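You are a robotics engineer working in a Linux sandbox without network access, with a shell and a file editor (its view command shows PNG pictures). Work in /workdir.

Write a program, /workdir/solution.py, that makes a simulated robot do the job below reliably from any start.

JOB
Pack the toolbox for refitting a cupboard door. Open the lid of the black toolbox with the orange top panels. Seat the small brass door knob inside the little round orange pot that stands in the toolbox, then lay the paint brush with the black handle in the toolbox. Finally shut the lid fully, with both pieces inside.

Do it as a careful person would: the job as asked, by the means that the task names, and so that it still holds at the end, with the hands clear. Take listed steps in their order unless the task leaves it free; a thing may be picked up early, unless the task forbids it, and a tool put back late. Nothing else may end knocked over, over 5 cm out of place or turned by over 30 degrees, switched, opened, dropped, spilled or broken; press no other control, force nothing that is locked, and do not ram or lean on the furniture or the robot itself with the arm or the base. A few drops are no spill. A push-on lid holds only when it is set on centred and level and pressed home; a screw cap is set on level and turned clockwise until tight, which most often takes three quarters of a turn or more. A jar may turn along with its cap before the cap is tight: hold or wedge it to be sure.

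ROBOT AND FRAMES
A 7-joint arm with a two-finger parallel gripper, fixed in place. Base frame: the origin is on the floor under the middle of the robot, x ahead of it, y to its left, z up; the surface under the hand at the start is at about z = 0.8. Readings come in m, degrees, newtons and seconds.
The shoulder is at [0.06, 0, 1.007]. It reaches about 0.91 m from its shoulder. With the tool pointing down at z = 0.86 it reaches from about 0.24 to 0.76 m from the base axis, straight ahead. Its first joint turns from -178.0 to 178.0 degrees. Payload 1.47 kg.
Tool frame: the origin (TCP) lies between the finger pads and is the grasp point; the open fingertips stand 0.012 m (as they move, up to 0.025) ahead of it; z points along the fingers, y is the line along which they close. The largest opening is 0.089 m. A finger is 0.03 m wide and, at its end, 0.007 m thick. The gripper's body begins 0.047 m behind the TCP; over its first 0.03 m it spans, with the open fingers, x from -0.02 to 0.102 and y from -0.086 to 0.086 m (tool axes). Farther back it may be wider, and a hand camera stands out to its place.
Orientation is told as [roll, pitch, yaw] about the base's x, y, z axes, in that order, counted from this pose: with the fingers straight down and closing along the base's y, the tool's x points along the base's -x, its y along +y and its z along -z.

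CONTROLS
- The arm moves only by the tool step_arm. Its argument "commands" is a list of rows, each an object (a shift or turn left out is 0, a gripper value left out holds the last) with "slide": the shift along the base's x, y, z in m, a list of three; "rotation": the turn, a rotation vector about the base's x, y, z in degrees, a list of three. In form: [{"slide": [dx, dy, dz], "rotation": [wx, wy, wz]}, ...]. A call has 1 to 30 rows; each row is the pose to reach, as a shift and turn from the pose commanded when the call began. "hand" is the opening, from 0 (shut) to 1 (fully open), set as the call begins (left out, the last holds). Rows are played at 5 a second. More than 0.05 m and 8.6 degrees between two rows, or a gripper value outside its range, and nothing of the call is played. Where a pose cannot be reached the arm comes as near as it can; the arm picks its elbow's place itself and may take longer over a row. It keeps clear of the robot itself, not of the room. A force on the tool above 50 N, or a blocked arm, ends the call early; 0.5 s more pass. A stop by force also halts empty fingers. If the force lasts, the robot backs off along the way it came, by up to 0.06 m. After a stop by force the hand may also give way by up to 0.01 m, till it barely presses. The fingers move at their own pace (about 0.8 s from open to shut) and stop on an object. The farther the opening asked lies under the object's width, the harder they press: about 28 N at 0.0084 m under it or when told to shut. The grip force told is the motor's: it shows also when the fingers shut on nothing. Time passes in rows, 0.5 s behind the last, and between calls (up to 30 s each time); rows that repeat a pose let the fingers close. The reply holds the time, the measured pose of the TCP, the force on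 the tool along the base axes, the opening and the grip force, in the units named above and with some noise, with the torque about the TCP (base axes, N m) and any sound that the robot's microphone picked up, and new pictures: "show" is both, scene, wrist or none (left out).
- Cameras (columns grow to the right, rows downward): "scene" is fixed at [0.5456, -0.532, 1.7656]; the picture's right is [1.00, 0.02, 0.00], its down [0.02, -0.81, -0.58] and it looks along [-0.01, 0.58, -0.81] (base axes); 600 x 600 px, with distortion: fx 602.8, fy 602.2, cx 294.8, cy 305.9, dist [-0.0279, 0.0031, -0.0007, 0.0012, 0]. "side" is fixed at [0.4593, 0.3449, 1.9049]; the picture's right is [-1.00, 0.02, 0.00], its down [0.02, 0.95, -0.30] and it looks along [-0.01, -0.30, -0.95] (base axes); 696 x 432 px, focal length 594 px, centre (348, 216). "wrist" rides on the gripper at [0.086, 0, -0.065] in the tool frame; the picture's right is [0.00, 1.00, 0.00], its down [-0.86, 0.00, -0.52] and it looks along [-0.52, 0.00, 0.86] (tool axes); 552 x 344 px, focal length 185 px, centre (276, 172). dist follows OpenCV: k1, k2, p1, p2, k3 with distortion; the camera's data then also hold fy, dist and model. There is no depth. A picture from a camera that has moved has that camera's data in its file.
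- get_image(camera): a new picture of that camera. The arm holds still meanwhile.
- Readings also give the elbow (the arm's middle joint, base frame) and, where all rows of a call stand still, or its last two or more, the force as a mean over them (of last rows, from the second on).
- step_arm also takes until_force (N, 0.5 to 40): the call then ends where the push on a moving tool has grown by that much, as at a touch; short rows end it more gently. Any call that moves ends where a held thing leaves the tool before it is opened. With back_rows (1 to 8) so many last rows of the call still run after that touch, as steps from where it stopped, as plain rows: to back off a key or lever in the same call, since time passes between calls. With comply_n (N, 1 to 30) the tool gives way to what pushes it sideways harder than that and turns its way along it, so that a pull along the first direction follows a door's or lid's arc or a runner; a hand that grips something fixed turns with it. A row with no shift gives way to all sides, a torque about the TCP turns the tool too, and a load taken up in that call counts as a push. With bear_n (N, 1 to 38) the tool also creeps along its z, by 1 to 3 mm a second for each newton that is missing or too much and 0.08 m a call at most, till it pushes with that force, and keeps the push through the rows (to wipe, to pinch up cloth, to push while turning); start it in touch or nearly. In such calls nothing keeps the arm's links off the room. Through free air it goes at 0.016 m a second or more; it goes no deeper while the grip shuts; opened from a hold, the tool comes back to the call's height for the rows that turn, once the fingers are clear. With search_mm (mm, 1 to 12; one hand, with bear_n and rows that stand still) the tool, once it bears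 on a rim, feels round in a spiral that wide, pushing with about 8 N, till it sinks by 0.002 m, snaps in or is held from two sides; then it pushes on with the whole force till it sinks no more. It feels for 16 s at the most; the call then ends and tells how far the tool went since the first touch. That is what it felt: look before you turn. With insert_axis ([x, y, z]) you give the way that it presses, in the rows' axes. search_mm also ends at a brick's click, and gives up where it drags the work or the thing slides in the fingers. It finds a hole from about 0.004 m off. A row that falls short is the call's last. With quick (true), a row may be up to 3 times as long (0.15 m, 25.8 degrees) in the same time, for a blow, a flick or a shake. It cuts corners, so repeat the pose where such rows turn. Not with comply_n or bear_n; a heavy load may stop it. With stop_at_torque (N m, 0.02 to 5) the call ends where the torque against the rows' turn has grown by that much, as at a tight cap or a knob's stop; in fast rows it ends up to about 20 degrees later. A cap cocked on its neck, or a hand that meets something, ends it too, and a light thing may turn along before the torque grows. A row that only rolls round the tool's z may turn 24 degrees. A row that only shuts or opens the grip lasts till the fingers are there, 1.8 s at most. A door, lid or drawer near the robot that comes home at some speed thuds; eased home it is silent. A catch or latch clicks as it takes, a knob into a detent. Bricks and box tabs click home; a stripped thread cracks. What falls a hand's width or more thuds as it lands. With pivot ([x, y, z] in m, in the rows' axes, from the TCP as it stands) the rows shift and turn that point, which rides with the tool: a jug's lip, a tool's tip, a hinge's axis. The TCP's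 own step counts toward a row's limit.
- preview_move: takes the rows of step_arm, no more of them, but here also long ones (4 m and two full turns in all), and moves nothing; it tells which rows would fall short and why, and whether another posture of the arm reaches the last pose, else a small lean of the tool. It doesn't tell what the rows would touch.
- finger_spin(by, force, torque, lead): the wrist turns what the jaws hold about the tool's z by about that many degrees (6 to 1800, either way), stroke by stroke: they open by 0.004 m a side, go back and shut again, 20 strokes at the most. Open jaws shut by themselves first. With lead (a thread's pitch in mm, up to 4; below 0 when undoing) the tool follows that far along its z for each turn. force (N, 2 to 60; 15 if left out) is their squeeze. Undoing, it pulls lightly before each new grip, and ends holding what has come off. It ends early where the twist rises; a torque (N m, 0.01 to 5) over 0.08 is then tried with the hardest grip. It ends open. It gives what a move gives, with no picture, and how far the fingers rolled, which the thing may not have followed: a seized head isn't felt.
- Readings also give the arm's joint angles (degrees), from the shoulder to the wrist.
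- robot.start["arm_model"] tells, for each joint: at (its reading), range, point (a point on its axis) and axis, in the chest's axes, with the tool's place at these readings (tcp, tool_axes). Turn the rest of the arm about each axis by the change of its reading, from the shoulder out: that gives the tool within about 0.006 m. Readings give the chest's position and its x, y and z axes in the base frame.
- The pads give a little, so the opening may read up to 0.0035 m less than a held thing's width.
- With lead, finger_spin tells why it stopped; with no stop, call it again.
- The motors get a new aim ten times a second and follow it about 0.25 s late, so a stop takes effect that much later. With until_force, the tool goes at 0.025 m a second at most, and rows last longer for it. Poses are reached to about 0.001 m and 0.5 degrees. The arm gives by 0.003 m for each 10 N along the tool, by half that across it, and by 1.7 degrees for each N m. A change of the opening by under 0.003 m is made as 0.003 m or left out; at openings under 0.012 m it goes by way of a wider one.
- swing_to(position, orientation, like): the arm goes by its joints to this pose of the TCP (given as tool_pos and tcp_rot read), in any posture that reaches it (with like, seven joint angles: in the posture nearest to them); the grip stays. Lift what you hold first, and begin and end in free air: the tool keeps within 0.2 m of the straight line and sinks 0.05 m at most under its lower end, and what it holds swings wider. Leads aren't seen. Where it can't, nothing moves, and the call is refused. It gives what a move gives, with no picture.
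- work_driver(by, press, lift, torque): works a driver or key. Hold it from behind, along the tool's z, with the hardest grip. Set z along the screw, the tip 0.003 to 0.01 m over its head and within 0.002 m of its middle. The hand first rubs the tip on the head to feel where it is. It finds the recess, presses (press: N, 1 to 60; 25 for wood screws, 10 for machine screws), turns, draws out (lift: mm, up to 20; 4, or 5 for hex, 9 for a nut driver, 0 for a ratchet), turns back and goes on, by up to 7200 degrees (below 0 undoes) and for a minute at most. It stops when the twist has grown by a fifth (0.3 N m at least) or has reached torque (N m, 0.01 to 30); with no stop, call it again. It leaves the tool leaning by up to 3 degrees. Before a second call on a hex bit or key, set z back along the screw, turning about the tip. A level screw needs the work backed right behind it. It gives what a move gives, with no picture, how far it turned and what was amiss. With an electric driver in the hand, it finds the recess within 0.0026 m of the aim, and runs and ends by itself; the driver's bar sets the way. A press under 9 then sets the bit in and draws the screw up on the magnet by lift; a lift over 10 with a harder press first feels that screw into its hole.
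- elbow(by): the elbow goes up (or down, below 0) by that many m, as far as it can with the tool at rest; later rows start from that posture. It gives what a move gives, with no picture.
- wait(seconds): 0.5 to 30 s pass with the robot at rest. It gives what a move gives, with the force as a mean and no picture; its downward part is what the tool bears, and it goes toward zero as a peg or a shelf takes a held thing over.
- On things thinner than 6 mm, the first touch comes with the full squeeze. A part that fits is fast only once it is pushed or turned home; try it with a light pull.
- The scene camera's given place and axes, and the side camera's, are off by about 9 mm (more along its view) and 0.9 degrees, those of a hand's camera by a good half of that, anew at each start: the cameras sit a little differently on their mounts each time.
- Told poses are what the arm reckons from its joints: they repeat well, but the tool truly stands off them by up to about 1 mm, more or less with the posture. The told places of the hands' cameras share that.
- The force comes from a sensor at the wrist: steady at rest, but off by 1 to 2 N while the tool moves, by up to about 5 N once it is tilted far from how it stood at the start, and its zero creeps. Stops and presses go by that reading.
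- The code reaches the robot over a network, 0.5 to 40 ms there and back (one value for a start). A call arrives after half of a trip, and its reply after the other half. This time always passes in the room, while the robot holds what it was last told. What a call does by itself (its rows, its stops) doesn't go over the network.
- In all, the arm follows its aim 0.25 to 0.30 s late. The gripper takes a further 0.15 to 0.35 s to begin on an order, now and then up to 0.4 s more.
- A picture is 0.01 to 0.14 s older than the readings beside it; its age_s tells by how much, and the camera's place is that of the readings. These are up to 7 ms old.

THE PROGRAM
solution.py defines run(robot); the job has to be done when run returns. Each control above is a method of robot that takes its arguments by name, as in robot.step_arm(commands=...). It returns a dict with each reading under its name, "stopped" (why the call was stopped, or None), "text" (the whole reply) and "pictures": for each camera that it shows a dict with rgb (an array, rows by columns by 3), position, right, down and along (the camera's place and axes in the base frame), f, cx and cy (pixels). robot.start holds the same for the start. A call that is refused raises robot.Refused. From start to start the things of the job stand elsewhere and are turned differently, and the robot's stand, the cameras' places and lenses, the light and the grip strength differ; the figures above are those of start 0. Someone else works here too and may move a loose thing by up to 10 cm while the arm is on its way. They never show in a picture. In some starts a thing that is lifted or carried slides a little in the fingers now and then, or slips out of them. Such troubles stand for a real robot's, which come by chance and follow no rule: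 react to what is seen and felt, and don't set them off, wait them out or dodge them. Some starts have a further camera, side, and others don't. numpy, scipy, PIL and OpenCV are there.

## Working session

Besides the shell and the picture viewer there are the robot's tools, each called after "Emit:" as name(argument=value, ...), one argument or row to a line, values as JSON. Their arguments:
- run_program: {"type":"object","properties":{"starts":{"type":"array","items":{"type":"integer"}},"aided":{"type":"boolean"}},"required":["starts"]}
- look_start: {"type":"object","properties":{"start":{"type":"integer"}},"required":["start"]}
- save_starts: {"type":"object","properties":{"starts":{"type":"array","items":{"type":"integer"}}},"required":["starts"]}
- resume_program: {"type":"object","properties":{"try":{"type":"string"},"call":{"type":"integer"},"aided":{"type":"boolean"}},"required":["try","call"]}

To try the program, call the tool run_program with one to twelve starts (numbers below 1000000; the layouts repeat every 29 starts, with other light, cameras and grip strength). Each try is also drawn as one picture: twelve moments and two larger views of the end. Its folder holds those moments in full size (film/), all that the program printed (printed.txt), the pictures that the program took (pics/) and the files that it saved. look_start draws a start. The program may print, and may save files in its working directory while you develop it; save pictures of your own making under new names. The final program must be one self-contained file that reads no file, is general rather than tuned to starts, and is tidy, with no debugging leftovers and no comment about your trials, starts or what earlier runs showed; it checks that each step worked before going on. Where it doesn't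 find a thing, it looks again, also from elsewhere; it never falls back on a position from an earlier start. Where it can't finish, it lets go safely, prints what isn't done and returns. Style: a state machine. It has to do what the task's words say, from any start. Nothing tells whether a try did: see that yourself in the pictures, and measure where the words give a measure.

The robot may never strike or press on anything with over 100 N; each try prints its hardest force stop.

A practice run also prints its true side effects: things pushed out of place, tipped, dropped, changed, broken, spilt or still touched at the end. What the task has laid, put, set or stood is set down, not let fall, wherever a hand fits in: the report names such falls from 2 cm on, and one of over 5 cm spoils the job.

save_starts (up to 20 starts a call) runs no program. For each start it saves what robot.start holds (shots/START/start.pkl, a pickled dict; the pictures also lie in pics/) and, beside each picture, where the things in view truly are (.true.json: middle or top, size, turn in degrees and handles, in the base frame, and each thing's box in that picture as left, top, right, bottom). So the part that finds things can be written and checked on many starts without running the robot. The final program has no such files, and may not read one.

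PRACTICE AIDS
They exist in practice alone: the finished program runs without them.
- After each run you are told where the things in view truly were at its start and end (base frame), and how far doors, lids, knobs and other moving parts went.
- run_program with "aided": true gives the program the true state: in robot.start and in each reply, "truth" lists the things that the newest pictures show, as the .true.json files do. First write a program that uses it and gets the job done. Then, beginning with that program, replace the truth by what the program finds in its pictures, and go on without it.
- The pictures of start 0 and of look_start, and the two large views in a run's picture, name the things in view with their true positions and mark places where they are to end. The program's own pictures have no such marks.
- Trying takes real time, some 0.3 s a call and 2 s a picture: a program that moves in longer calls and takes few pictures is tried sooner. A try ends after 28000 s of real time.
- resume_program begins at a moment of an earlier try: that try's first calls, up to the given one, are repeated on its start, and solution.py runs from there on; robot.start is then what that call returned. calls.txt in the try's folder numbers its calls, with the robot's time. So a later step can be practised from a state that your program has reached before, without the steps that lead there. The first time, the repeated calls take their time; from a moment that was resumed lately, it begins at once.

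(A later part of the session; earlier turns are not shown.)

```bash
cd /workdir/my; cat src/b_world.py src/c_arm.py
```

```text
# ---------------------------------------------------------------- the toolbox and the room

HALF_LENGTH, HALF_WIDTH = 0.213, 0.113
FLOOR, RIM = BENCH + 0.006, BENCH + 0.115
HINGE = np.array([0.0, 0.114, BENCH + 0.117])
HANDLE = np.array([0.0, -0.144, 0.058])
HANDLE_THICKNESS = 0.016
LID_OPEN = rad(105)
PANEL_INNER, PANEL_OUTER, PANEL_HALF, PANEL_TOP, RIB_TOP, RIB_PITCH = 0.0809, 0.1895, 0.0746, 0.038, 0.0416, 0.04


class Toolbox:
    """Pose of the toolbox. Its x runs along the handle, its y towards the hinge; the lid's frame starts there."""

    def __init__(self, x, y, yaw, lid=0.0):
        self.centre, self.yaw, self.lid = np.array([x, y, 0.0]), yaw, lid
        self.axes = turn(UP, yaw)

    def pose(self):
        return np.array([self.centre[0], self.centre[1], self.yaw])

    def with_lid(self, lid):
        return Toolbox(*self.pose(), lid)

    def to_base(self, points):
        return self.centre + np.asarray(points, float) @ self.axes.T

    def to_local(self, points):
        return (points - self.centre) @ self.axes

    def lid_axes(self):
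        return self.axes @ turn([-1, 0, 0], self.lid)

    def on_lid(self, points):
        return self.to_base(HINGE) + apply(self.lid_axes(), points)

    def footprint_distance(self, points):
        local = np.abs(self.to_local(points))
        return block_distance(local[..., 0] - HALF_LENGTH, local[..., 1] - HALF_WIDTH)

    def distances(self, points):
        """Distances of points to the walls and lid, and to the handle."""
        x, y, z = np.moveaxis(self.to_local(points).astype("f4"), -1, 0)
        x = np.abs(x)
        ring = np.abs(block_distance(x - HALF_LENGTH + 0.007, np.abs(y) - HALF_WIDTH + 0.007)) - 0.007
        y, height = y - float(HINGE[1]), z - float(HINGE[2])
        c, s = float(np.cos(self.lid)), float(np.sin(self.lid))
        across, above = c * y - s * height + 0.114, s * y + c * height
        slab = block_distance(x - 0.21, np.abs(across) - 0.11, np.abs(above - 0.017) - 0.017)
        panels = block_distance(np.abs(x - 0.135) - 0.055, np.abs(across) - PANEL_HALF, np.abs(above - 0.03) - 0.012)
        handle = block_distance(x - 0.066, np.abs(across + 0.03) - 0.006, np.abs(above - 0.045) - 0.019)
        return np.minimum(block_distance(ring, z - RIM), np.minimum(slab, panels)), handle


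CELL = 0.008
GRID_X, GRID_Y = np.meshgrid(np.arange(-0.5, 1.16, CELL), np.arange(-1.1, 1.1, CELL))
GRID = np.stack([GRID_X, GRID_Y, np.full_like(GRID_X, BENCH)], -1)
GRID_RADIUS = np.hypot(GRID_X - SHOULDER[0], GRID_Y)
LEVELS = BENCH + CELL * np.arange(46)
LOW_THINGS, TALLEST = BENCH + 0.028, BENCH + 0.22


def cell_of(points):
    rows = np.clip(np.rint((points[..., 1] - GRID_Y[0, 0]) / CELL), 0, GRID_X.shape[0] - 1)
    columns = np.clip(np.rint((points[..., 0] - GRID_X[0, 0]) / CELL), 0, GRID_X.shape[1] - 1)
    return rows.astype(int), columns.astype(int)


def distance_map(points, busy=False):
    """Distance of each grid cell from these points and from the busy cells."""
    busy = np.zeros(GRID_X.shape, bool) | busy
    busy[cell_of(points)] = True
    return ndimage.distance_transform_edt(~busy) * CELL


def read_map(image, points):
    cells = (points - GRID[0, 0]) / CELL
    return ndimage.map_coordinates(image, [cells[..., 1], cells[..., 0]], order=1, mode="nearest")


class Room:
    """What the arm must keep clear of: the bench, a height map of the things on it, and the toolbox.

    The pot and the box's contents, of which the pot is the first, are kept in the box's frame.
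    """

    def __init__(self):
        self.box, self.pot, self.contents = None, None, []
        self.set_heights(np.where(GRID_RADIUS > 0.24, TALLEST, BENCH))

    def set_heights(self, heights):
        self.heights = heights
        solid = (LEVELS <= heights[..., None]) & (heights[..., None] > LOW_THINGS)
        self.field = (ndimage.distance_transform_edt(~solid) * CELL - CELL / 2).astype("f4")

    def with_box(self, box):
        room = copy.copy(self)
        room.box = box
        return room

    def without(self, points, reach):
        """A copy of the room with nothing mapped within reach of these points."""
        room = copy.copy(self)
        room.set_heights(np.where(distance_map(points) < reach, BENCH, self.heights))
        return room

    def without_pot(self):
        room = copy.copy(self)
        room.contents = self.contents[1:]
        return room

    def contents_distance(self, local):
        """Distances of rows of points, in the box's frame, to the things that lie in the box."""
        distance = np.ones(local.shape[:-1])
        for a, b, radius, top in self.contents:
            distance = np.minimum(distance, block_distance(segment_distance(local, a[None], b[None]) - radius,
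                                                           local[..., 2] - top))
        return distance

    def floor_spare(self, local):
        """How far each row of points, in the box's frame, keeps from the box's walls and contents."""
        walls = np.minimum(0.188 - np.abs(local[..., 0]), 0.096 - np.abs(local[..., 1]))
        return np.minimum(walls, self.contents_distance(local)).min(1)

    def spare(self, centres, radii, arm_balls, box=None, close=False, on_handle=False):
        """Room to spare for rows of balls (the arm's, the hand's, then a load's), beyond a safety margin.

        box: the toolbox as it will then stand, if not as it does now.
        close: for close work, where the hand, whose place is known best, needs less room to spare than the arm.
        on_handle: the fingers may touch the handle.
        """
        palm, fingers, pads = arm_balls, arm_balls + len(PALM_BALLS), arm_balls + len(PALM_BALLS) + 4
        margin, weight = np.zeros(len(radii), "f4"), np.ones(len(radii), "f4")
        margin[:palm], margin[palm:fingers], margin[fingers:pads] = 0.01, 0.003, 0.001
        if close:
            weight[palm:], weight[fingers:], weight[pads:] = 2, 3, 6
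        z = centres[..., 2]
        layer = np.clip(np.rint((z - BENCH) / CELL), 0, len(LEVELS) - 1).astype(int)
        distance = self.field[cell_of(centres) + (layer,)] + np.maximum(z - LEVELS[-1], 0)
        low = fingers if close else len(radii)
        distance[:, :low] = np.minimum(distance[:, :low], z[:, :low] - BENCH - 0.012)
        box = box or self.box
        if box is not None:
            body, handle = box.distances(centres)
            if on_handle:
                handle[:, fingers:] = 1
            else:
                body[:, palm:] = np.minimum(body[:, palm:], self.contents_distance(box.to_local(centres[:, palm:])))
            distance = np.minimum(distance, np.minimum(body, handle))
        return ((distance - radii - margin) * weight).min(1)

    def hand_gap(self, place, axes, opening, load=None, **options):
        balls = hand_balls(opening, load)
        return self.spare(place[:, None] + np.swapaxes(axes @ balls[:, :3].T, 1, 2), balls[:, 3], 0, **options)

    def gap(self, q, opening, load=None, **options):
        """Room to spare for each posture of the arm; load holds the balls of a held thing in the tool frame."""
        centres, radii = ball_centres(q, hand_balls(opening, load))
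        return np.minimum(self.spare(centres, radii, ARM_BALLS, **options), own_room(centres, radii))


# ---------------------------------------------------------------- planning

JOINT_WEIGHTS = np.array([1.0, 1.0, 0.6, 0.8, 0.5, 0.5, 0.25])


def strain(q):
    """Cost of postures near joint limits, a straight elbow or a straight wrist."""
    slack = np.minimum(q - JOINT_LOW, JOINT_HIGH - q)
    return (np.maximum(0.35 - slack, 0) ** 2).sum(-1) * 8 + 0.5 * np.maximum(0.25 - np.abs(q[..., 5]), 0)


def motions(room, stations, cost, now=None, keep=800, enough=0.02, swivels=(0, 40, -40)):
    """Tests several tool paths, and finds the best posture for each one that the arm can follow.

    stations: one (places, axes, gap arguments) for each pose along the paths, the hardest end first.
    Returns a list of (index of the path, postures along it, cost), cheapest first.
    """
    hopeful = np.argsort(cost)
    for place, axes, arguments in stations:
        if len(hopeful):
            hopeful = hopeful[room.hand_gap(place[hopeful], axes[hopeful], **arguments) > 0]
    hopeful = hopeful[np.linalg.norm(stations[0][0][hopeful] - 0.2468 * stations[0][1][hopeful, :, 2] - SHOULDER, axis=1) < 0.73]
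    hopeful = hopeful[:3 * keep]
    if not len(hopeful):
        return []
    index, q = postures(stations[0][0][hopeful], stations[0][1][hopeful], swivels)
    index = hopeful[index]
    least, worst, track = np.full(len(q), enough), np.zeros(len(q)), q[:, None][:, :0]
    for count, (place, axes, arguments) in enumerate(stations):
        if not len(index):
            return []
        q, met = inverse(q, place[index], axes[index], 4 if count else 0)
        least = np.minimum(least, room.gap(q, **arguments))
        worst = np.maximum(worst, strain(q))
        track = np.concatenate([track, q[:, None]], 1)
        total = cost[index] + worst + 1.2 * (1 - least / enough) ** 2 + 0.15 * np.abs(track[:, 0, 2])
        if now is not None:
            total += 0.1 * np.linalg.norm((q - now) * JOINT_WEIGHTS, axis=1)
        order = np.argsort(total)
        order = order[(met & within_limits(q) & (least > 0))[order]][:keep if count else 3 * keep]
        index, q, least, worst, track, total = (a[order] for a in (index, q, least, worst, track, total))
    return [(index[i], track[i], total[i]) for i in np.sort(np.unique(index, return_index=True)[1])]


def route(room, start, goal, opening, load):
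    """Joint waypoints from start to goal whose straight connections stay clear, or None."""
    wanted = 0.025
    end_gaps = room.gap(np.array([start, goal]), opening, load)

    def length(a, b):
        return np.linalg.norm((a - b) * JOINT_WEIGHTS, axis=-1)

    def spare(q):
        need = np.minimum(end_gaps[0] - 0.002 + 0.05 * length(q, start), end_gaps[1] - 0.002 + 0.05 * length(q, goal))
        return room.gap(q, opening, load) - np.minimum(need, wanted)

    def open_between(a, b):
        a, b = np.broadcast_arrays(a, b)
        free = np.ones(len(a), bool)
        count = int(length(a, b).max() / 0.05) + 2
        for fractions in np.array_split(np.random.default_rng(0).permutation(np.linspace(0, 1, count)), 4):
            if free.any() and len(fractions):
                q = a[free, None] + fractions[:, None] * (b - a)[free, None]
                free[free] = spare(q.reshape(-1, 7)).reshape(len(q), -1).min(1) > 0
        return free

    if open_between(start[None], goal[None])[0]:
        return [goal]
    rng = np.random.default_rng(1)
    for spread in (0.6, 1.0, 1.6):
        nodes = start + rng.uniform(-0.2, 1.2, (900, 1)).clip(0, 1) * (goal - start)
        nodes += spread * rng.uniform(0.3, 1, (900, 1)) * (
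            rng.normal(size=(900, 7)) * rad([22, 22, 12, 25, 20, 25, 25]) - rad([0, 18, 0, 0, 0, 0, 0]))
        nodes = nodes[within_limits(nodes)]
        nodes = nodes[spare(nodes) > 0.005]
        nodes = nodes[np.argsort(length(nodes, start) + length(nodes, goal))][:300]
        if not len(nodes):
            continue
        first, last = open_between(start[None], nodes), open_between(nodes, goal[None])
        if (first & last).any():
            return [nodes[first & last][0], goal]
        if first.any() and last.any():
            a, b = (rng.choice(nodes[side], 400) for side in (first, last))
            total = np.where(open_between(a, b), length(start, a) + length(a, b) + length(b, goal), np.inf)
            if np.isfinite(total.min()):
                return [a[total.argmin()], b[total.argmin()], goal]
    return None


# ---------------------------------------------------------------- pictures

class View:
    """A picture from the hand camera, with the camera's pose corrected by its measured mounting error."""

    def __init__(self, picture, reading):
        self.rgb = np.asarray(picture["rgb"]).astype("f4")
        self.told_place = np.array(picture["position"], float)
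        u, _, v = np.linalg.svd(np.column_stack([picture[k] for k in ("right", "down", "along")]))
        self.told_axes = u @ v
        self.focal = picture["f"]
        self.middle = np.array([picture["cx"], picture["cy"]], float) - 0.5
        self.mount(np.zeros(6))
        self.visible = self.past_the_hand(reading)

    def mount(self, error):
        self.place = self.told_place + self.told_axes @ error[:3]
        self.axes = self.told_axes @ Rotation.from_rotvec(error[3:]).as_matrix()

    def project(self, points):
        local = (points - self.place) @ self.axes
        return self.middle + self.focal * local[..., :2] / np.maximum(local[..., 2:], 1e-3)

    def past_the_hand(self, reading):
        """Mask of the pixels that the gripper does not cover."""
        opening, axes = max(reading["width"], 0), tool_axes(reading)
        tip, (out, back) = fingertip(opening), knuckle(opening)
        mask = np.ones(self.rgb.shape[:2], "u1")
        finger = [(x, opening / 2 + y, tip - z) for x, y, z in zip(*combinations([-.016, .016], [0, .012], [0, .04]))]
        link = [(x, y, z) for x in (-.012, .012) for y, z in ((opening / 2, tip - .035), (out + .002, back + .004),
                                                               (opening / 2 + .02, tip - .035), (out, -.08), (0, -.05))]
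        palm = list(zip(*combinations([-.02, .03], [-.052, .052], [-.046, -.08])))
        for part in (finger, link, palm):
            for side in (1, -1):
                pixels = self.project(reading["tool_pos"] + (np.array(part) * [1, side, 1]) @ axes.T)
                cv2.fillConvexPoly(mask, cv2.convexHull(pixels.clip(-3000, 3000).astype("i4")), 0)
        return cv2.erode(mask, np.ones((15, 15), "u1"))

    def masked(self, corners, inside):
        """A copy of the view that shows only what is inside, or else outside, the convex outline of these points."""
        view, depth = copy.copy(self), (corners - self.place) @ self.axes[:, 2]
        covered = np.zeros_like(self.visible)
        if (depth > 0.02).sum() > 2:
            outline = self.project(corners[depth > 0.02]).clip(-3000, 3000).astype("i4")
            cv2.fillConvexPoly(covered, cv2.convexHull(outline), 1)
        view.visible = self.visible * (covered == inside)
        return view

    def without(self, corners):
        return self.masked(corners, False)

    def sample(self, points, image=None):
        """Values of the picture at a 2-D array of points in the room, and which of them are in view."""
        pixels = self.project(points).astype("f4")
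        values = cv2.remap(self.rgb if image is None else image, pixels, None, cv2.INTER_LINEAR,
                           borderMode=cv2.BORDER_REPLICATE)
        return values, cv2.remap(self.visible, pixels, None, cv2.INTER_NEAREST) > 0


# ---------------------------------------------------------------- driving the arm

HAND_DOWN = np.diag([-1.0, 1.0, -1.0])


def tool_axes(reading):
    return Rotation.from_euler("xyz", reading["tcp_rot"], degrees=True).as_matrix() @ HAND_DOWN


class Arm:
    """The robot's controls in terms of absolute poses."""

    def __init__(self, robot, room):
        self.robot, self.room = robot, room
        self.mount_error = np.zeros(6)
        self.load = None
        self.note(robot.start)

    def note(self, reading, aim=None):
        """Takes in a reply. The next rows count from the aim if the tool got there, else from where it is."""
        self.reading = reading
        self.q = rad(reading["joint angles"])
        self.opening = max(reading["width"], 0.0)
        self.tcp = np.array(reading["tool_pos"], float)
        self.stopped = reading.get("stopped")
        arrived = aim is not None and not self.stopped and np.linalg.norm(aim[0] - self.tcp) < 0.01
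        self.place, self.axes = aim if arrived else (self.tcp, tool_axes(reading))
        return arrived

    def follow(self, poses, step=0.03, angle=7.0, **options):
        """Moves the tool straight from pose to pose; tells whether it arrived."""
        rows, (place, axes) = [], (self.place, self.axes)
        for goal, goal_axes in poses:
            spin = Rotation.from_matrix(goal_axes @ axes.T).as_rotvec()
            count = int(max(np.linalg.norm(goal - place) / step, np.linalg.norm(spin) / rad(angle)) + 0.999) or 1
            rows += [(place + t * (goal - place), turn(spin, t) @ axes) for t in np.arange(1, count + 1) / count]
            place, axes = goal, goal_axes
        for first in range(0, len(rows), 30):
            part = rows[first:first + 30]
            commands = [{"slide": (p - self.place).tolist(),
                         "rotation": Rotation.from_matrix(a @ self.axes.T).as_rotvec(degrees=True).tolist()}
                        for p, a in part]
            if not self.note(self.robot.step_arm(commands=commands, **options), part[-1]):
                return False
        return True

    def move(self, place, axes=None, **options):
        return self.follow([(np.asarray(place, float), self.axes if axes is None else axes)], **options)

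    def set_opening(self, opening):
        reading = self.robot.step_arm(commands=[{}], hand=float(np.clip(opening / FULL_OPENING, 0, 1)))
        self.note(reading, (self.place, self.axes))
        return self.opening

    def holds(self, width):
        """Whether something is still between the fingers; after a stop they are given time to shut."""
        return (self.robot.wait(seconds=0.8)["width"] if self.stopped else self.opening) > width / 2

    def swing(self, goal):
        """One short move in joint space; where the robot refuses it, the tool is led along the same curve."""
        _, _, place, axes = forward(goal)
        orientation = Rotation.from_matrix(axes @ HAND_DOWN).as_euler("xyz", degrees=True)
        try:
            reading = self.robot.swing_to(position=place.tolist(), orientation=orientation.tolist(),
                                          like=np.degrees(goal).tolist())
            self.note(reading, (place, axes))
        except self.robot.Refused:
            self.follow(zip(*forward(np.linspace(self.q, goal, 9)[1:])[2:]), step=0.045)
        if self.stopped:
            raise Setback("the arm was stopped on its way: %s" % self.stopped)

    def off_posture(self, q):
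        centres, _ = ball_centres(np.array([q, self.q]), hand_balls(self.opening))
        return np.linalg.norm(centres[0] - centres[1], axis=1).max()

    def travel(self, goal):
        """Takes the arm to a posture along a clear route."""
        for _ in range(4):
            waypoints = route(self.room, self.q, goal, self.opening, self.load)
            if waypoints is None:
                raise Setback("no clear route for the arm")
            legs, last = [], self.q
            for point in waypoints:
                count = int(np.max(np.abs(point - last) / rad([45, 35, 45, 45, 60, 50, 100]))) + 1
                legs += list(np.linspace(last, point, count + 1)[1:])
                last = point
            for leg in legs:
                self.swing(leg)
                if self.off_posture(leg) > 0.07:
                    break
            else:
                return
        raise Setback("the arm did not take the planned posture")

    def photo(self):
        """A picture from the hand camera, with the gripper and what it holds masked out."""
        view = View(self.robot.get_image(camera="wrist")["pictures"]["wrist"], self.reading)
        view.mount(self.mount_error)
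        if self.load is None:
            return view
        ball = rings((0.5, -0.9), (1, 0), (0.5, 0.9))
        return view.without(self.tcp + np.vstack([row[:3] + row[3] * ball for row in self.load]) @ self.axes.T)

    def look(self, target, distance, headings=range(0, 360, 30), surface=np.eye(3)):
        """Takes a picture of a point from about that distance, with open fingers.

        surface holds the axes of the face to look down on; the headings, in degrees, count from its x.
        """
        heading, pitch, roll, scale = combinations(rad(headings), rad([-30, -15, 0, 15, 30, 45]), rad([0, -20, 20]), [1, 1.3])
        sight = surface @ hand_frame(heading, pitch, roll)
        axes = sight @ turn([0, 1, 0], CAMERA_LEAN - rad(15))
        camera = target - distance * scale[:, None] * sight[..., 2]
        cost = 3 * (1 + sight[..., 2] @ surface[:, 2]) + scale
        rays = np.linspace(0.1, 1, 25)[:, None, None] * (camera - target)
        cost += 3 * ((self.room.box.distances(target + rays)[0] < 0.02) & (rays @ surface[:, 2] > 0.05)).any(0)
        stations = [(camera - apply(axes, CAMERA_PLACE), axes, {"opening": FULL_OPENING, "load": self.load})]
        found = motions(self.room, stations, cost, self.q, enough=0.05, swivels=(0,))
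        if not found:
            raise Setback("no pose to look from")
        self.travel(found[0][1][0])
        if self.load is None and self.opening < FULL_OPENING - 0.005:
            self.set_opening(FULL_OPENING)
        return self.photo()
```

```bash
cd /workdir/my; cat src/d_box.py src/e_room.py
```

```text
# ---------------------------------------------------------------- finding the toolbox

def warmth(rgb):
    """How orange a colour is, whatever its brightness."""
    return (rgb[..., 0] - rgb[..., 2]) / (rgb.sum(-1) + 40)


def patch(centre, reach, step):
    """A square grid of level points about a centre."""
    x, y = np.meshgrid(*[np.arange(-reach, reach + step / 2, step)] * 2)
    return np.stack([x, y, 0 * x], -1) + centre


def mosaic(views, points):
    """Colours at a grid of points: the median over the views that show them, NaN where none does."""
    colours, seen = (np.array(a) for a in zip(*[view.sample(points) for view in views]))
    colours = np.sort(np.where(seen[..., None], colours, np.nan), axis=0)
    count = seen.sum(0)[None, ..., None]
    return sum(np.take_along_axis(colours, np.maximum(count - k, 0) // 2, 0)[0] for k in (0, 1)) / 2


def lid_samples():
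    """Points in the lid's frame on the orange panels and on the dark top around them."""
    x, y = combinations([-.175, -.135, -.095, .095, .135, .175], [-.06, -.02, .02, .06])
    on = np.stack([x, y - HINGE[1], np.full_like(x, PANEL_TOP)], -1)
    x, y = np.hstack([combinations([-.175, -.135, -.095, .095, .135, .175], [-.09, .09]),
                      combinations([-.203, -.066, .066, .203], [-.06, 0, .06])])
    return on, np.stack([x, y - HINGE[1], np.full_like(x, PANEL_TOP - 0.003)], -1)


def search_panels(views, box):
    """Rough pose of the toolbox near this one, where its panels fall best on orange; None if they do not show."""
    shifts = np.arange(-0.12, 0.121, 0.008)
    poses = box.pose() + np.column_stack(combinations(shifts, shifts, rad(np.arange(-30, 31, 3))))
    means = []
    for samples in lid_samples():
        points = place_points(poses, box.to_local(box.on_lid(samples)))
        total, count = 0.0, 4.0
        for view in views:
            values, seen = view.sample(points, np.minimum(warmth(view.rgb), 0.25))
            total, count = total + (values * seen).sum(1), count + seen.sum(1)
        means.append(total / count)
    contrast = means[0] - means[1]
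    return Toolbox(*poses[contrast.argmax()], box.lid) if contrast.max() > 0.08 else None


def find_shut_box(views):
    """Rough pose of the shut toolbox anywhere in the views, up to a half turn; None if it is not there."""
    points = GRID + (HINGE[2] + PANEL_TOP - BENCH) * UP
    orange = np.nan_to_num(warmth(mosaic(views, points))).clip(0, 0.25).astype("f4")
    best = (0.0, None)
    for yaw in rad(np.arange(0, 180, 4)):
        x, y, _ = np.moveaxis(np.abs(patch(0, 0.24, CELL) @ turn(UP, yaw)), -1, 0)
        panel = (x > PANEL_INNER) & (x < PANEL_OUTER) & (y < PANEL_HALF)
        rest = (x < 0.21) & (y < 0.11) & ~panel
        score = cv2.filter2D(orange, -1, panel / panel.sum() - rest / rest.sum())
        if score.max() > best[0]:
            best = (score.max(), Toolbox(*points.reshape(-1, 3)[score.argmax(), :2], yaw))
    return best[1] if best[0] > 0.09 else None


def panel_marks():
    """Points on the panels' edges and ribs in the lid's frame, with the line's direction and outward normal."""
    marks = []
    for side in (1, -1):
        for x in side * np.linspace(PANEL_INNER + 0.018, PANEL_OUTER - 0.018, 6):
            marks += [(x, y, RIB_TOP, 1, 0, 0, 0, 0, 0) for y in (-RIB_PITCH, 0, RIB_PITCH)]
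            marks += [(x, s * PANEL_HALF, PANEL_TOP, 1, 0, 0, 0, s, 0) for s in (1, -1)]
        for y in (-0.061, -0.052, -0.026, -0.014, 0.014, 0.026, 0.052, 0.061):
            marks += [(side * x, y, PANEL_TOP, 0, 1, 0, side * s, 0, 0) for x, s in ((PANEL_INNER, -1), (PANEL_OUTER, 1))]
    marks = np.array(marks)
    return marks[:, :3] - [0, HINGE[1], 0], marks[:, 3:6], marks[:, 6:]


def measure_marks(view, box, reach):
    """Where the panels' edges and ribs show in a view, searched within reach pixels of where they should."""
    local, along, outward = panel_marks()
    points = box.on_lid(local)
    pixels = view.project(points)
    tangent = unit(view.project(box.on_lid(local + 0.001 * along)) - pixels)
    normal = tangent[:, ::-1] * [-1, 1]
    is_rib = ~outward.any(1)
    normal[((view.project(box.on_lid(local + 0.001 * outward)) - pixels) * normal).sum(1) < 0] *= -1
    offsets = np.arange(-reach - 3, reach + 3.01, 0.25)
    zoom = np.clip(0.22 / np.abs((points - view.place) @ view.axes[:, 2]), 1, 3)[:, None]
    line = pixels[:, None] + offsets[:, None] * (zoom * normal)[:, None]
    red = sum(ndimage.map_coordinates(view.rgb[..., 0], np.moveaxis(line + k * tangent[:, None], -1, 0)[::-1], order=1)
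              for k in (-1, 0, 1)) / 3
    response = np.where(is_rib[:, None], 12 * ndimage.gaussian_filter1d(red, 6, order=2),
                        -ndimage.gaussian_filter1d(red, 3, order=1))
    peak = response[:, 12:-12].argmax(1) + 12
    before, top, after = (response[np.arange(len(peak)), peak + k] for k in (-1, 0, 1))
    offset = offsets[peak] + 0.125 * (before - after) / np.minimum(before - 2 * top + after, -1e-9)
    facing = unit(view.place - points) @ box.lid_axes()[:, 2] > 0.45
    good = view.sample(points[None])[1][0] & facing & (top > 2.5) & (np.abs(offset) < reach - 0.3)
    return local[good], (pixels + offset[:, None] * zoom * normal)[good], (normal / zoom)[good]


def fit_box(views, box, mount_error=None, free_lid=False):
    """Refines the box's pose on the panels' edges; given a mount error to start from, it refines that too.

    Returns the box (None if too few edges fit) and the mount error.
    """
    start = np.concatenate([box.pose(), [box.lid], np.zeros(6) if mount_error is None else mount_error])
    free = np.array([True] * 3 + [free_lid] + [mount_error is not None] * 6)
    values = start.copy()

    def model(chosen):
        values[free] = chosen
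        if mount_error is not None:
            for view in views:
                view.mount(values[4:])
        return Toolbox(*values[:4])

    def misfit(chosen):
        trial = model(chosen)
        gaps = [((view.project(trial.on_lid(local)) - pixels) * normal).sum(1)
                for view, (local, pixels, normal) in zip(views, marks)]
        return np.concatenate(gaps + [5 * (values - start)])

    for reach in (7, 5, 3, 2):
        marks = [measure_marks(view, model(values[free]), reach) for view in views]
        result = least_squares(misfit, values[free], loss="cauchy", f_scale=0.15 * reach, x_scale=1e-3, max_nfev=15)
        box = model(result.x)
    fitting = (np.abs(result.fun[:-len(start)]) < 1.2).sum()
    return (box if fitting >= 30 and fitting > 0.6 * len(result.fun) else None), values[4:]


def lid_in_place(view, box):
    """Whether a close view shows the panels within a few mm of where this pose of the box puts them."""
    local, pixels, normal = measure_marks(view, box, 7)
    near = np.abs(((view.project(box.on_lid(local)) - pixels) * normal).sum(1)) < 4.5
    return near.sum() >= 6 and near.mean() > 0.75


def facing_right_way(views, box, odds=1.0):
    """The panels look the same after a half turn; the handle, which lies towards the front, tells which way it is."""
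    x, y = np.meshgrid(np.linspace(-0.04, 0.04, 17), np.linspace(-0.014, 0.014, 15))
    strip = HANDLE + np.stack([x, y, 0 * x], -1)
    options, relief = [box, Toolbox(*box.pose() + [0, 0, np.pi])], [0.0, 0.0]
    for view in views:
        samples = [view.sample(option.on_lid(strip)) for option in options]
        if all(seen.all() for _, seen in samples):
            for i, (colours, _) in enumerate(samples):
                relief[i] += np.abs(np.diff(np.log(colours.mean((1, 2)) + 10))).sum()
    return options[int(relief[1] > odds * relief[0])]


# ---------------------------------------------------------------- mapping the things on the bench

def texture(view):
    """Fine detail of a picture at even contrast, with a fourth channel that counts it as seen."""
    red, green, blue = np.moveaxis(np.log(view.rgb + 25), -1, 0)
    channels = np.dstack([(red + green + blue) / 3, 2 * (red - blue), 2 * (green - red)])
    detail = cv2.GaussianBlur(channels, (0, 0), 0.9) - cv2.GaussianBlur(channels, (0, 0), 2.5)
    detail /= np.sqrt(cv2.GaussianBlur((detail ** 2).sum(-1), (0, 0), 3) + 0.015 ** 2)[..., None]
    return np.dstack([detail, np.ones_like(red)]) * cv2.erode(view.visible, np.ones((5, 5), "u1"))[..., None]


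def agreement(views, levels):
    """Plane sweep: how well the views agree on the detail in each grid cell, at each height."""
    textures, step, colour = [texture(view) for view in views], CELL / 2, np.array([[1.0, 1, 1, 0]])
    size, scores = (2 * GRID.shape[1], 2 * GRID.shape[0]), []
    for z in levels:
        total, squares = np.zeros(size[::-1] + (4,), "f4"), np.zeros(size[::-1], "f4")
        for view, detail in zip(views, textures):
            lens = np.array([[view.focal, 0, view.middle[0]], [0, view.focal, view.middle[1]], [0, 0, 1]])
            corner = GRID[0, 0] + [-step / 2, -step / 2, z - BENCH] - view.place
            warp = lens @ view.axes.T @ np.column_stack([[step, 0, 0], [0, step, 0], corner])
            flat = cv2.warpPerspective(detail, warp, size, flags=cv2.WARP_INVERSE_MAP | cv2.INTER_LINEAR)
            total += flat
            squares += cv2.transform(flat * flat, colour)
        pairs = cv2.GaussianBlur(total[..., 3] * (total[..., 3] - 1) + 4, (0, 0), 1.5)
        score = cv2.GaussianBlur(cv2.transform(total * total, colour) - squares, (0, 0), 1.5) / pairs
        scores.append(cv2.resize(score, None, fx=0.5, fy=0.5, interpolation=cv2.INTER_AREA))
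    return np.array(scores)


def ramp(values, low, high):
    return np.clip((values - low) / (high - low), 0, 1)


def tones(rgb, grey):
    """Brightness, warmth and hue (0 red, 1 yellow) of colours, measured against the lid's dark grey."""
    red, green, blue = np.moveaxis(np.nan_to_num(rgb) / grey, -1, 0)
    total = red + green + blue
    return total / 3, (red - blue) / (total + 0.7), (green - blue) / np.maximum(red - blue, 0.02)


def disc(radius, step):
    return (np.linalg.norm(patch(0, np.ceil(radius / step) * step, step), axis=-1) <= radius).astype("f4")


def disc_contrast(image, radius, rim, step):
    """Mean of an image over a disc about each pixel, and its mean over the ring around that."""
    outer = disc(radius + rim, step)
    inner = disc(radius, step)
    inner = np.pad(inner, (len(outer) - len(inner)) // 2)
    return [cv2.filter2D(image.astype("f4"), -1, k / k.sum()) for k in (inner, outer - inner)]


def past_the_box(views, box):
    corners = box.to_base(np.column_stack(combinations([-.218, .218], [-.118, .118], [BENCH, RIM + 0.045])))
    return [view.without(corners) for view in views]


def into_the_box(views, box):
    mouth = box.to_base(np.column_stack(combinations(np.linspace(-0.2, 0.2, 21), np.linspace(-0.1, 0.1, 11), [RIM])))
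    return [view.masked(mouth, True) for view in views]


def past_the_robot(views):
    column = SHOULDER + rings((0.11, -0.3), (0.11, 0.1))
    stand = np.column_stack(combinations([-0.16, 0.18], [-0.15, 0.24], [0.3, 0.75]))
    return [view.without(column).without(stand) for view in views]


def map_heights(views, box, knob, grey):
    """Heights of the things around the toolbox, from the plane sweep and from the dark mouths of open tubs."""
    levels = np.arange(BENCH - 3 * CELL, TALLEST + 3 * CELL, CELL)
    scores = agreement(past_the_robot(views), levels)
    peaks = (scores > 0.15) & (scores > 0.8 * scores.max(0))
    labels, count = ndimage.label(peaks)
    mass = ndimage.sum(scores - 0.15, labels, np.arange(count + 1))
    found = (peaks & (mass[labels] > 2.0)).any(0) & (scores.argmax(0) < len(levels) - 2)
    heights = np.where(found, levels[scores.argmax(0)], BENCH).clip(BENCH)
    tops = GRID + (heights - BENCH)[..., None] * UP
    heights[sum(view.sample(tops)[1].astype(int) for view in past_the_box(views, box)) < 2] = BENCH
    from_knob = np.ones_like(heights) if knob is None else distance_map(knob.place)
    heights[from_knob < 0.028] = BENCH
    labels, _ = ndimage.label(ndimage.binary_dilation(heights > LOW_THINGS))
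    speck = np.bincount(labels.ravel())[labels] < np.where(from_knob < 0.07, 90, 28)
    heights[speck & (heights > LOW_THINGS)] = BENCH
    tall = ndimage.binary_closing(heights > BENCH + 0.17, disc(0.09, CELL))
    heights[tall] = np.maximum(heights[tall], BENCH + 0.2)

    brightness = tones(mosaic(views, GRID + 0.085 * UP), grey)[0]
    inside, around = disc_contrast((brightness > 0.05) & (brightness < 0.4), 0.07, 0.03, CELL)
    score = inside - around
    if score.max() > 0.5:
        heights[distance_map(GRID.reshape(-1, 3)[score.argmax()]) < 0.08] = BENCH + 0.088
    heights[(box.footprint_distance(GRID) < 0.012) | (GRID_RADIUS < 0.15)] = BENCH
    seen = sum(view.sample(GRID + 0.1 * UP)[1].astype(int) for view in views)
    return np.where((seen < 2) & (GRID_RADIUS > 0.24), TALLEST, heights)


class Bench:
    """Plan of the bench top: how far each grid cell lies inside its edge, where it is bare, and where things lie."""

    def __init__(self, views, box, things, heights, grey):
        views, from_box = past_the_box(views, box), box.footprint_distance(GRID)
        from_things = distance_map(np.vstack([box.centre] + [thing.points() for thing in things]))
        dark, seen = 0, 0
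        for view in views:
            colours, visible = view.sample(GRID)
            brightness, warm, _ = tones(colours, grey)
            dark = dark + (visible & (brightness < 1.8) & (np.abs(warm) < 0.03))
            seen = seen + visible
        flat = heights < BENCH + 0.02
        self.bare = (seen >= 2) & (dark > 0.6 * seen) & flat
        labels, _ = ndimage.label(ndimage.binary_opening(self.bare & (dark > 0.75 * seen), disc(0.02, CELL)))
        beside = labels[(np.minimum(from_box, from_things) < 0.08) & (GRID_RADIUS > 0.25) & (labels > 0)]
        top = np.isin(labels, beside) & (GRID_RADIUS > 0.25) | (from_box < -0.08) | (from_things < 0.02)
        area = np.zeros(top.shape, "u1")
        cv2.fillConvexPoly(area, cv2.convexHull(np.argwhere(top)[:, ::-1].astype("i4")), 1)
        self.depth = ndimage.distance_transform_edt(area) * CELL

        brightness, warm, _ = tones(mosaic(views, GRID + 0.004 * UP), grey)
        white = (brightness > 2) & (warm - 0.02 * brightness < np.where(self.depth > 0.024, -0.01, -0.04))
        self.cords = (brightness < 0.7 * ndimage.median_filter(brightness, 7)) & (from_box > 0.03)
        paper = ndimage.binary_opening(white, np.ones((2, 2)))
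        coloured = (warm > 0.07) & ndimage.binary_dilation(area, disc(0.016, CELL))
        tall = ndimage.binary_fill_holes(ndimage.binary_closing(heights > LOW_THINGS))
        stand = (GRID_RADIUS < 0.14) | (np.linalg.norm(GRID[..., :2] - POLE, axis=-1) < 0.06)
        self.busy = (paper | coloured | ndimage.binary_opening(tall, np.ones((4, 4))) | stand) & (from_box > 0)

    def clearance(self, things):
        """Distance of each grid cell from whatever stands or lies on the bench, the toolbox aside."""
        return distance_map(np.vstack([SHOULDER] + [thing.points() for thing in things]), self.busy) - CELL / 2
```

```bash
cd /workdir/my; cat src/f_things.py
```

```text
# ---------------------------------------------------------------- finding the knob, the brush and the pot

def brass(rgb, grey):
    brightness, warm, hue = tones(rgb, grey)
    return ramp(warm, 0.03, 0.07) * ramp(hue, 0.52, 0.62) * (hue < 1.15) * (brightness > 0.6)


def orange(rgb, grey):
    brightness, warm, hue = tones(rgb, grey)
    return ramp(warm, 0.07, 0.14) * ramp(hue, 0.5, 0.42)


def knob_candidates(views, centre, reach, grey):
    """Middles of small round brass patches at the height of centre, best first."""
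    step = 0.003
    points = patch(centre, reach, step)
    colours = mosaic(views, points)
    brightness, warm, _ = tones(colours, grey)
    image = np.where(np.isnan(colours[..., 0]), 0.2, brass(colours, grey))
    rich = image * ramp(warm + 0.04 * ramp(brightness, 2.5, 3.2), 0.09, 0.13)
    rich = np.maximum(rich, 0.85 * cv2.morphologyEx(rich, cv2.MORPH_CLOSE, disc(0.01, step).astype("u1")))
    score = disc_contrast(rich, 0.015, 0.01, step)[0] - 2.5 * disc_contrast(image, 0.027, 0.02, step)[1]
    peaks = (score == ndimage.maximum_filter(score, 21)) & (score > 0.4)
    return points[peaks][np.argsort(-score[peaks])]


KNOB_HEAD, KNOB_WIDTH = 0.029, 0.032
KNOB = rings((0.015, 0.0), (0.015, 0.003), (0.006, 0.004), (0.006, 0.017), (0.016, 0.025), (0.016, 0.032), (0.008, 0.035))
POT_RADIUS, POT_HEIGHT = 0.033, 0.044
POT = rings((0.0315, 0.0), (0.0335, POT_HEIGHT))


class Round:
    """A solid of revolution that stands on a level surface, or lies on it with its top towards heading."""

    def __init__(self, shape, place, heading=None):
        self.shape, self.place, self.heading = shape, np.asarray(place, float), heading
        self.upright = heading is None

    def points(self):
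        if self.upright:
            return self.place + self.shape
        lying = (self.shape - UP * self.shape[:, 2].max() / 2) @ (turn(UP, self.heading) @ turn([0, 1, 0], np.pi / 2)).T
        return self.place + lying - UP * lying[:, 2].min()

    def moved(self, place, spin):
        return Round(self.shape, place, None if self.upright else self.heading + spin)

    def balls(self):
        points = self.points()
        middle = (points.min(0) + points.max(0)) / 2
        return np.append(middle, np.linalg.norm(points - middle, axis=1).max())[None]


def silhouette(view, solid, grid):
    """Mask of the points of a level, square grid that the solid covers in a view."""
    rays = solid.points() - view.place
    hits = view.place + rays * (grid[0, 0, 2] - view.place[2]) / rays[:, 2:]
    circles = (16 * (hits - grid[0, 0])[:, :2] / (grid[0, 1, 0] - grid[0, 0, 0])).astype("i4").reshape(-1, RING, 2)
    mask = np.zeros(grid.shape[:2], "f4")
    for pair in zip(circles, circles[1:]):
        cv2.fillConvexPoly(mask, cv2.convexHull(np.vstack(pair)), 1, shift=4)
    return mask


def fit_round(views, shape, seed, floor, grey):
    """Fits a standing or lying solid to the warm-coloured patch at a point in the views; None if it does not fit."""
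    size, headings = np.abs(shape[:, 0]).max(), [None, *rad(np.arange(0, 360, 15))]
    for _ in range(2):
        grid, best = patch(seed, 2.4 * size, size / 20), (-np.inf,)
        radius = np.linalg.norm(grid - seed, axis=-1) / size
        colours, seen = (np.array(a, "f4") for a in zip(*[view.sample(grid) for view in views]))
        warm = seen * ramp(tones(colours, grey)[1], 0.03, 0.075).astype("f4")
        for heading in headings:
            masks = np.array([silhouette(view, Round(shape, [*seed[:2], floor], heading), grid) for view in views])
            score = sum(cv2.filter2D(evidence, -1, mask, borderType=cv2.BORDER_CONSTANT)
                        for evidence, mask in zip(warm - 0.5 * seen, masks))
            score = np.where(radius < 0.9, score, -np.inf) * (1.05 if heading is None else 1)
            if score.max() > best[0]:
                best = (score.max(), grid.reshape(-1, 3)[score.argmax()], heading, masks)
        _, seed, heading, masks = best
        headings = [None] + ([] if heading is None else list(heading + rad(np.arange(-12, 13, 3))))
    common, either = (warm * masks).sum(), np.maximum(warm * (radius < 1.7), masks * seen).sum()
    in_view = ((masks * seen).sum((1, 2)) > 0.8 * masks.sum((1, 2))).any()
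    return Round(shape, [*seed[:2], floor], heading) if in_view and common > 0.5 * either else None


def floor_under(box, point):
    return FLOOR if box.footprint_distance(point) < -0.01 else BENCH


def find_knob(view, near, reach, box, grey):
    """The knob within reach of a point, or None."""
    for seed in knob_candidates([view], near * [1, 1, 0] + (BENCH + 0.024) * UP, reach + 0.05, grey)[:3]:
        knob = fit_round([view], KNOB, seed, floor_under(box, seed), grey)
        if knob is not None and np.linalg.norm((seed - near)[:2]) < reach:
            return knob
    return None


def knob_share(views, pot, grey):
    """How much of a knob-sized patch in the pot is yellower than the pot, in the view that shows most."""
    points, shares = patch(pot.place + 0.028 * UP, 0.034, 0.001), []
    mouth = np.linalg.norm((points - pot.place)[..., :2], axis=-1) < 0.016
    for view in views:
        _, warm, hue = tones(cv2.blur(np.nan_to_num(mosaic([view], points)), (4, 4)), grey)
        shares.append(disc_contrast(ramp(hue, 0.4, 0.5) * ramp(warm, 0.05, 0.08), 0.014, 0.002, 0.001)[0][mouth].max())
    return max(shares)


def hollowness(view, pot):
    """How unevenly lit the end of a lying pot is that its heading points to: its mouth is, its base is not."""
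    across, up, _ = np.moveaxis(patch(0, 0.026, 0.001), -1, 0)
    end = pot.place + POT_RADIUS * UP + POT_HEIGHT / 2 * level(pot.heading)
    colours, seen = view.sample(end + across[..., None] * level(pot.heading + np.pi / 2) + up[..., None] * UP)
    red = np.log(colours[..., 0] + 10)[seen & (np.hypot(across, up) < 0.026)]
    return np.subtract(*np.percentile(red, [90, 10])) if len(red) else 0.0


def floor_points(box, height, step=0.002):
    x, y = np.meshgrid(np.arange(-0.194, 0.195, step), np.arange(-0.094, 0.095, step))
    return box.to_base(np.stack([x, y, np.full_like(x, height)], -1))


def find_pot(views, box, grey):
    """The orange pot in the open toolbox, standing or lying; None if it does not show."""
    views, points = into_the_box(views, box), floor_points(box, FLOOR + POT_HEIGHT / 2)
    share = disc_contrast(orange(mosaic(views, points), grey), 0.028, 0.01, 0.002)[0]
    if share.max() < 0.55:
        return None
    return fit_round(views, POT, points[share > 0.95 * share.max()].mean(0), FLOOR, grey)


def find_contents(views, box, pot, grey):
    """The pot and the tool beside it as solids (end, end, radius, top) in the box's frame."""
    ends = box.to_local(pot.points()).reshape(2, -1, 3).mean(1)
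    solids = [(ends[0], ends[1] + 0.05 * UP * pot.upright, POT_RADIUS + 0.001, pot.points()[:, 2].max())]
    middle = pot.points().mean(0)
    points = floor_points(box, FLOOR + 0.016)
    colours = mosaic([view.without(middle + 1.25 * (pot.points() - middle)) for view in views], points)
    local = box.to_local(points)
    coloured = local[ndimage.binary_opening(orange(colours, grey) > 0.5, np.ones((3, 3)))]
    if len(coloured) < 20:
        return solids
    centre = coloured.mean(0)
    along = np.linalg.svd(coloured - centre, full_matrices=False)[2][0]
    first, last = np.percentile((coloured - centre) @ along, [0.5, 99.5])
    solids.append((centre + (first + 0.012) * along, centre + (last - 0.011) * along, 0.0165, RIM))
    brightness = tones(colours, grey)[0]
    shiny = local[brightness > 1.35 * ndimage.median_filter(brightness, 15) + 0.1] - centre
    reach = shiny[np.abs(shiny @ np.cross(UP, along)) < 0.007] @ along
    side = 1 if (reach > last + 0.01).sum() > (reach < first - 0.01).sum() else -1
    return solids + [(centre, centre + side * 0.15 * along, 0.004, RIM)]


BRUSH_EDGE = np.array([(-0.110, 0.007), (-0.05, 0.0105), (-0.01, 0.007), (0.009, 0.0245), (0.11, 0.0245)])
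BRUSH_BANDS = (0.0245, 0.0545, 0.094)
BRUSH_THICKNESS = 0.016


class Brush:
    """The black-handled brush lying flat; its x runs from the handle to the bristles."""

    def __init__(self, place, yaw):
        self.place, self.yaw, self.axes = np.asarray(place, float), yaw, turn(UP, yaw)

    def points(self):
        return self.place + brush_outline() @ self.axes.T

    def moved(self, place, spin):
        return Brush(place, self.yaw + spin)

    def balls(self):
        x = np.linspace(-0.1, 0.1, 9)
        centres = self.place + x[:, None] * self.axes[:, 0] + BRUSH_THICKNESS / 2 * UP
        return np.column_stack([centres, np.where(x < 0, 0.014, 0.026)])


def brush_outline():
    x, side = combinations(np.linspace(-0.11, 0.11, 23), [-1, 0, 1])
    return np.column_stack([x, side * np.interp(x, *BRUSH_EDGE.T), 0 * x])


def brush_candidates(views, centre, reach, grey, least=0.6):
    """Brushes lying at the height of centre, best first: brown bristles, a steel band, then a black handle."""
    step = 0.003
    points = patch(centre + 0.012 * UP, reach, step)
    brightness, warm, _ = tones(mosaic(views, points), grey)
    brown = ramp(warm, 0.035, 0.065) * ramp(warm, 0.16, 0.13) * ramp(brightness, 2.7, 2.2)
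    steel = ramp(brightness, 1.2, 1.7) * (0.3 + 0.7 * ramp(warm, 0.01, -0.008)) * ramp(warm, 0.05, 0.02)
    black = ramp(brightness, 1.9, 1.45) * ramp(np.abs(warm), 0.06, 0.03) * (brightness > 0.05)
    parts = [(brown, [.062, .075, .088], [-.007, .007]), (brown, [.062, .088], [-.018, .018]),
             (steel, [.032, .04, .047], [-.018, 0]), (steel, [.032, .04, .047], [0, .018]),
             (black, [.009, .018], [-.017, 0, .017]), (black, [-.1, -.08, -.06], [0]), (black, [-.04, -.02, -.005], [0]),
             (1 - brown, [.104], [-.018, 0, .018]), (1 - brown, [.062, .088], [-.033, .033])]
    inside, around = disc_contrast(brown, 0.021, 0.018, step)
    likely = (inside - around).ravel()
    order = np.argsort(-likely)[:1200]
    seeds = points.reshape(-1, 3)[order[likely[order] > 0.35]]
    if not len(seeds):
        return []
    index, yaw = combinations(np.arange(len(seeds)), rad(np.arange(0, 360, 5)))
    poses = np.column_stack([(seeds[index] - 0.075 * level(yaw))[:, :2], yaw])
    score = 1.0
    for image, xs, ys in parts:
        cells = (place_points(poses, np.column_stack(combinations(xs, ys, [0.0]))) - points[0, 0]) / step
        score = score * ndimage.map_coordinates(image, [cells[..., 1], cells[..., 0]], order=1).mean(1)
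    found = []
    while score.max() > least and len(found) < 3:
        best = poses[score.argmax()]
        found.append(Brush([best[0], best[1], centre[2]], best[2]))
        score[(np.linalg.norm(poses[:, :2] - best[:2], axis=1) < 0.04) & (np.abs(wrap(poses[:, 2] - best[2])) < 0.6)] = 0
    return found


def fit_brush(views, brush):
    """Refines a brush's pose on its outline and on the bands across its head."""
    x, side = combinations(np.r_[np.linspace(-0.1, -0.02, 9), -0.003, 0.003, np.linspace(0.014, 0.09, 8)], [-1, 1])
    band, y = combinations(BRUSH_BANDS, np.linspace(-0.02, 0.02, 5))
    marks = np.vstack([np.column_stack([x, side * np.interp(x, *BRUSH_EDGE.T), 0.01 + 0 * x]),
                       np.column_stack([band, y, 0.014 + 0 * y])])
    normals = np.array([[0, 1, 0]] * len(x) + [[1, 0, 0]] * len(y))
    marks[:, 2] += brush.place[2]
    pose = np.array([*brush.place[:2], brush.yaw])
    for step in (0.002, 0.0007):
        offsets = step * np.arange(-4, 5)
        poses = pose + np.column_stack(combinations(offsets, offsets, 12 * offsets))
        score = 0
        for view in views:
            (a, seen), (b, _) = (view.sample(place_points(poses, marks + s * (0.001 + step / 2) * normals)) for s in (1, -1))
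            change = np.linalg.norm(np.log((a + 10) / (b + 10)), axis=-1)
            score = score + np.where(seen.all(0), np.sqrt(change), 0).sum(1)
        pose = poses[np.argmax(score)] if np.max(score) > 0 else pose
    return Brush([pose[0], pose[1], brush.place[2]], pose[2])


def find_brush(view, near, reach, box, grey):
    found = brush_candidates([view], near * [1, 1, 0] + floor_under(box, near) * UP, reach + 0.1, grey, 0.45)
    return fit_brush([view], found[0]) if found else None


def brush_in_box(views, box, grey):
    """Whether the brush lies within the walls of the open toolbox, where it is in shadow."""
    found = brush_candidates(views, box.to_base([0, 0, FLOOR]), 0.22, 0.75 * grey, 0.03)
    return any(box.footprint_distance(brush.points()).max() < 0 for brush in found)


def looks_the_same(first, second, brush):
    """Whether a second view shows the place where the brush lay as the first one did, and not shifted."""
    x, y = np.meshgrid(np.arange(-0.114, 0.115, 0.002), np.arange(-0.03, 0.031, 0.002))
    points = brush.place + np.stack([x, y, 0.011 + 0 * x], -1) @ brush.axes.T
    before, seen = first.sample(points)
    seen &= np.abs(y) < np.interp(x, *BRUSH_EDGE.T) + 0.005
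    likeness = []
    for shift in [0, *(0.018 * level(brush.yaw + rad([0, 90, 180, 270])))]:
        after, also_seen = second.sample(points + shift)
        a, b = (np.log(cv2.blur(colours, (3, 3))[seen & also_seen].mean(-1) + 15) for colours in (before, after))
        likeness.append(np.corrcoef(a, b)[0, 1] if len(a) > 300 else 0)
    return likeness[0] > max(0.5, *likeness[1:])
```

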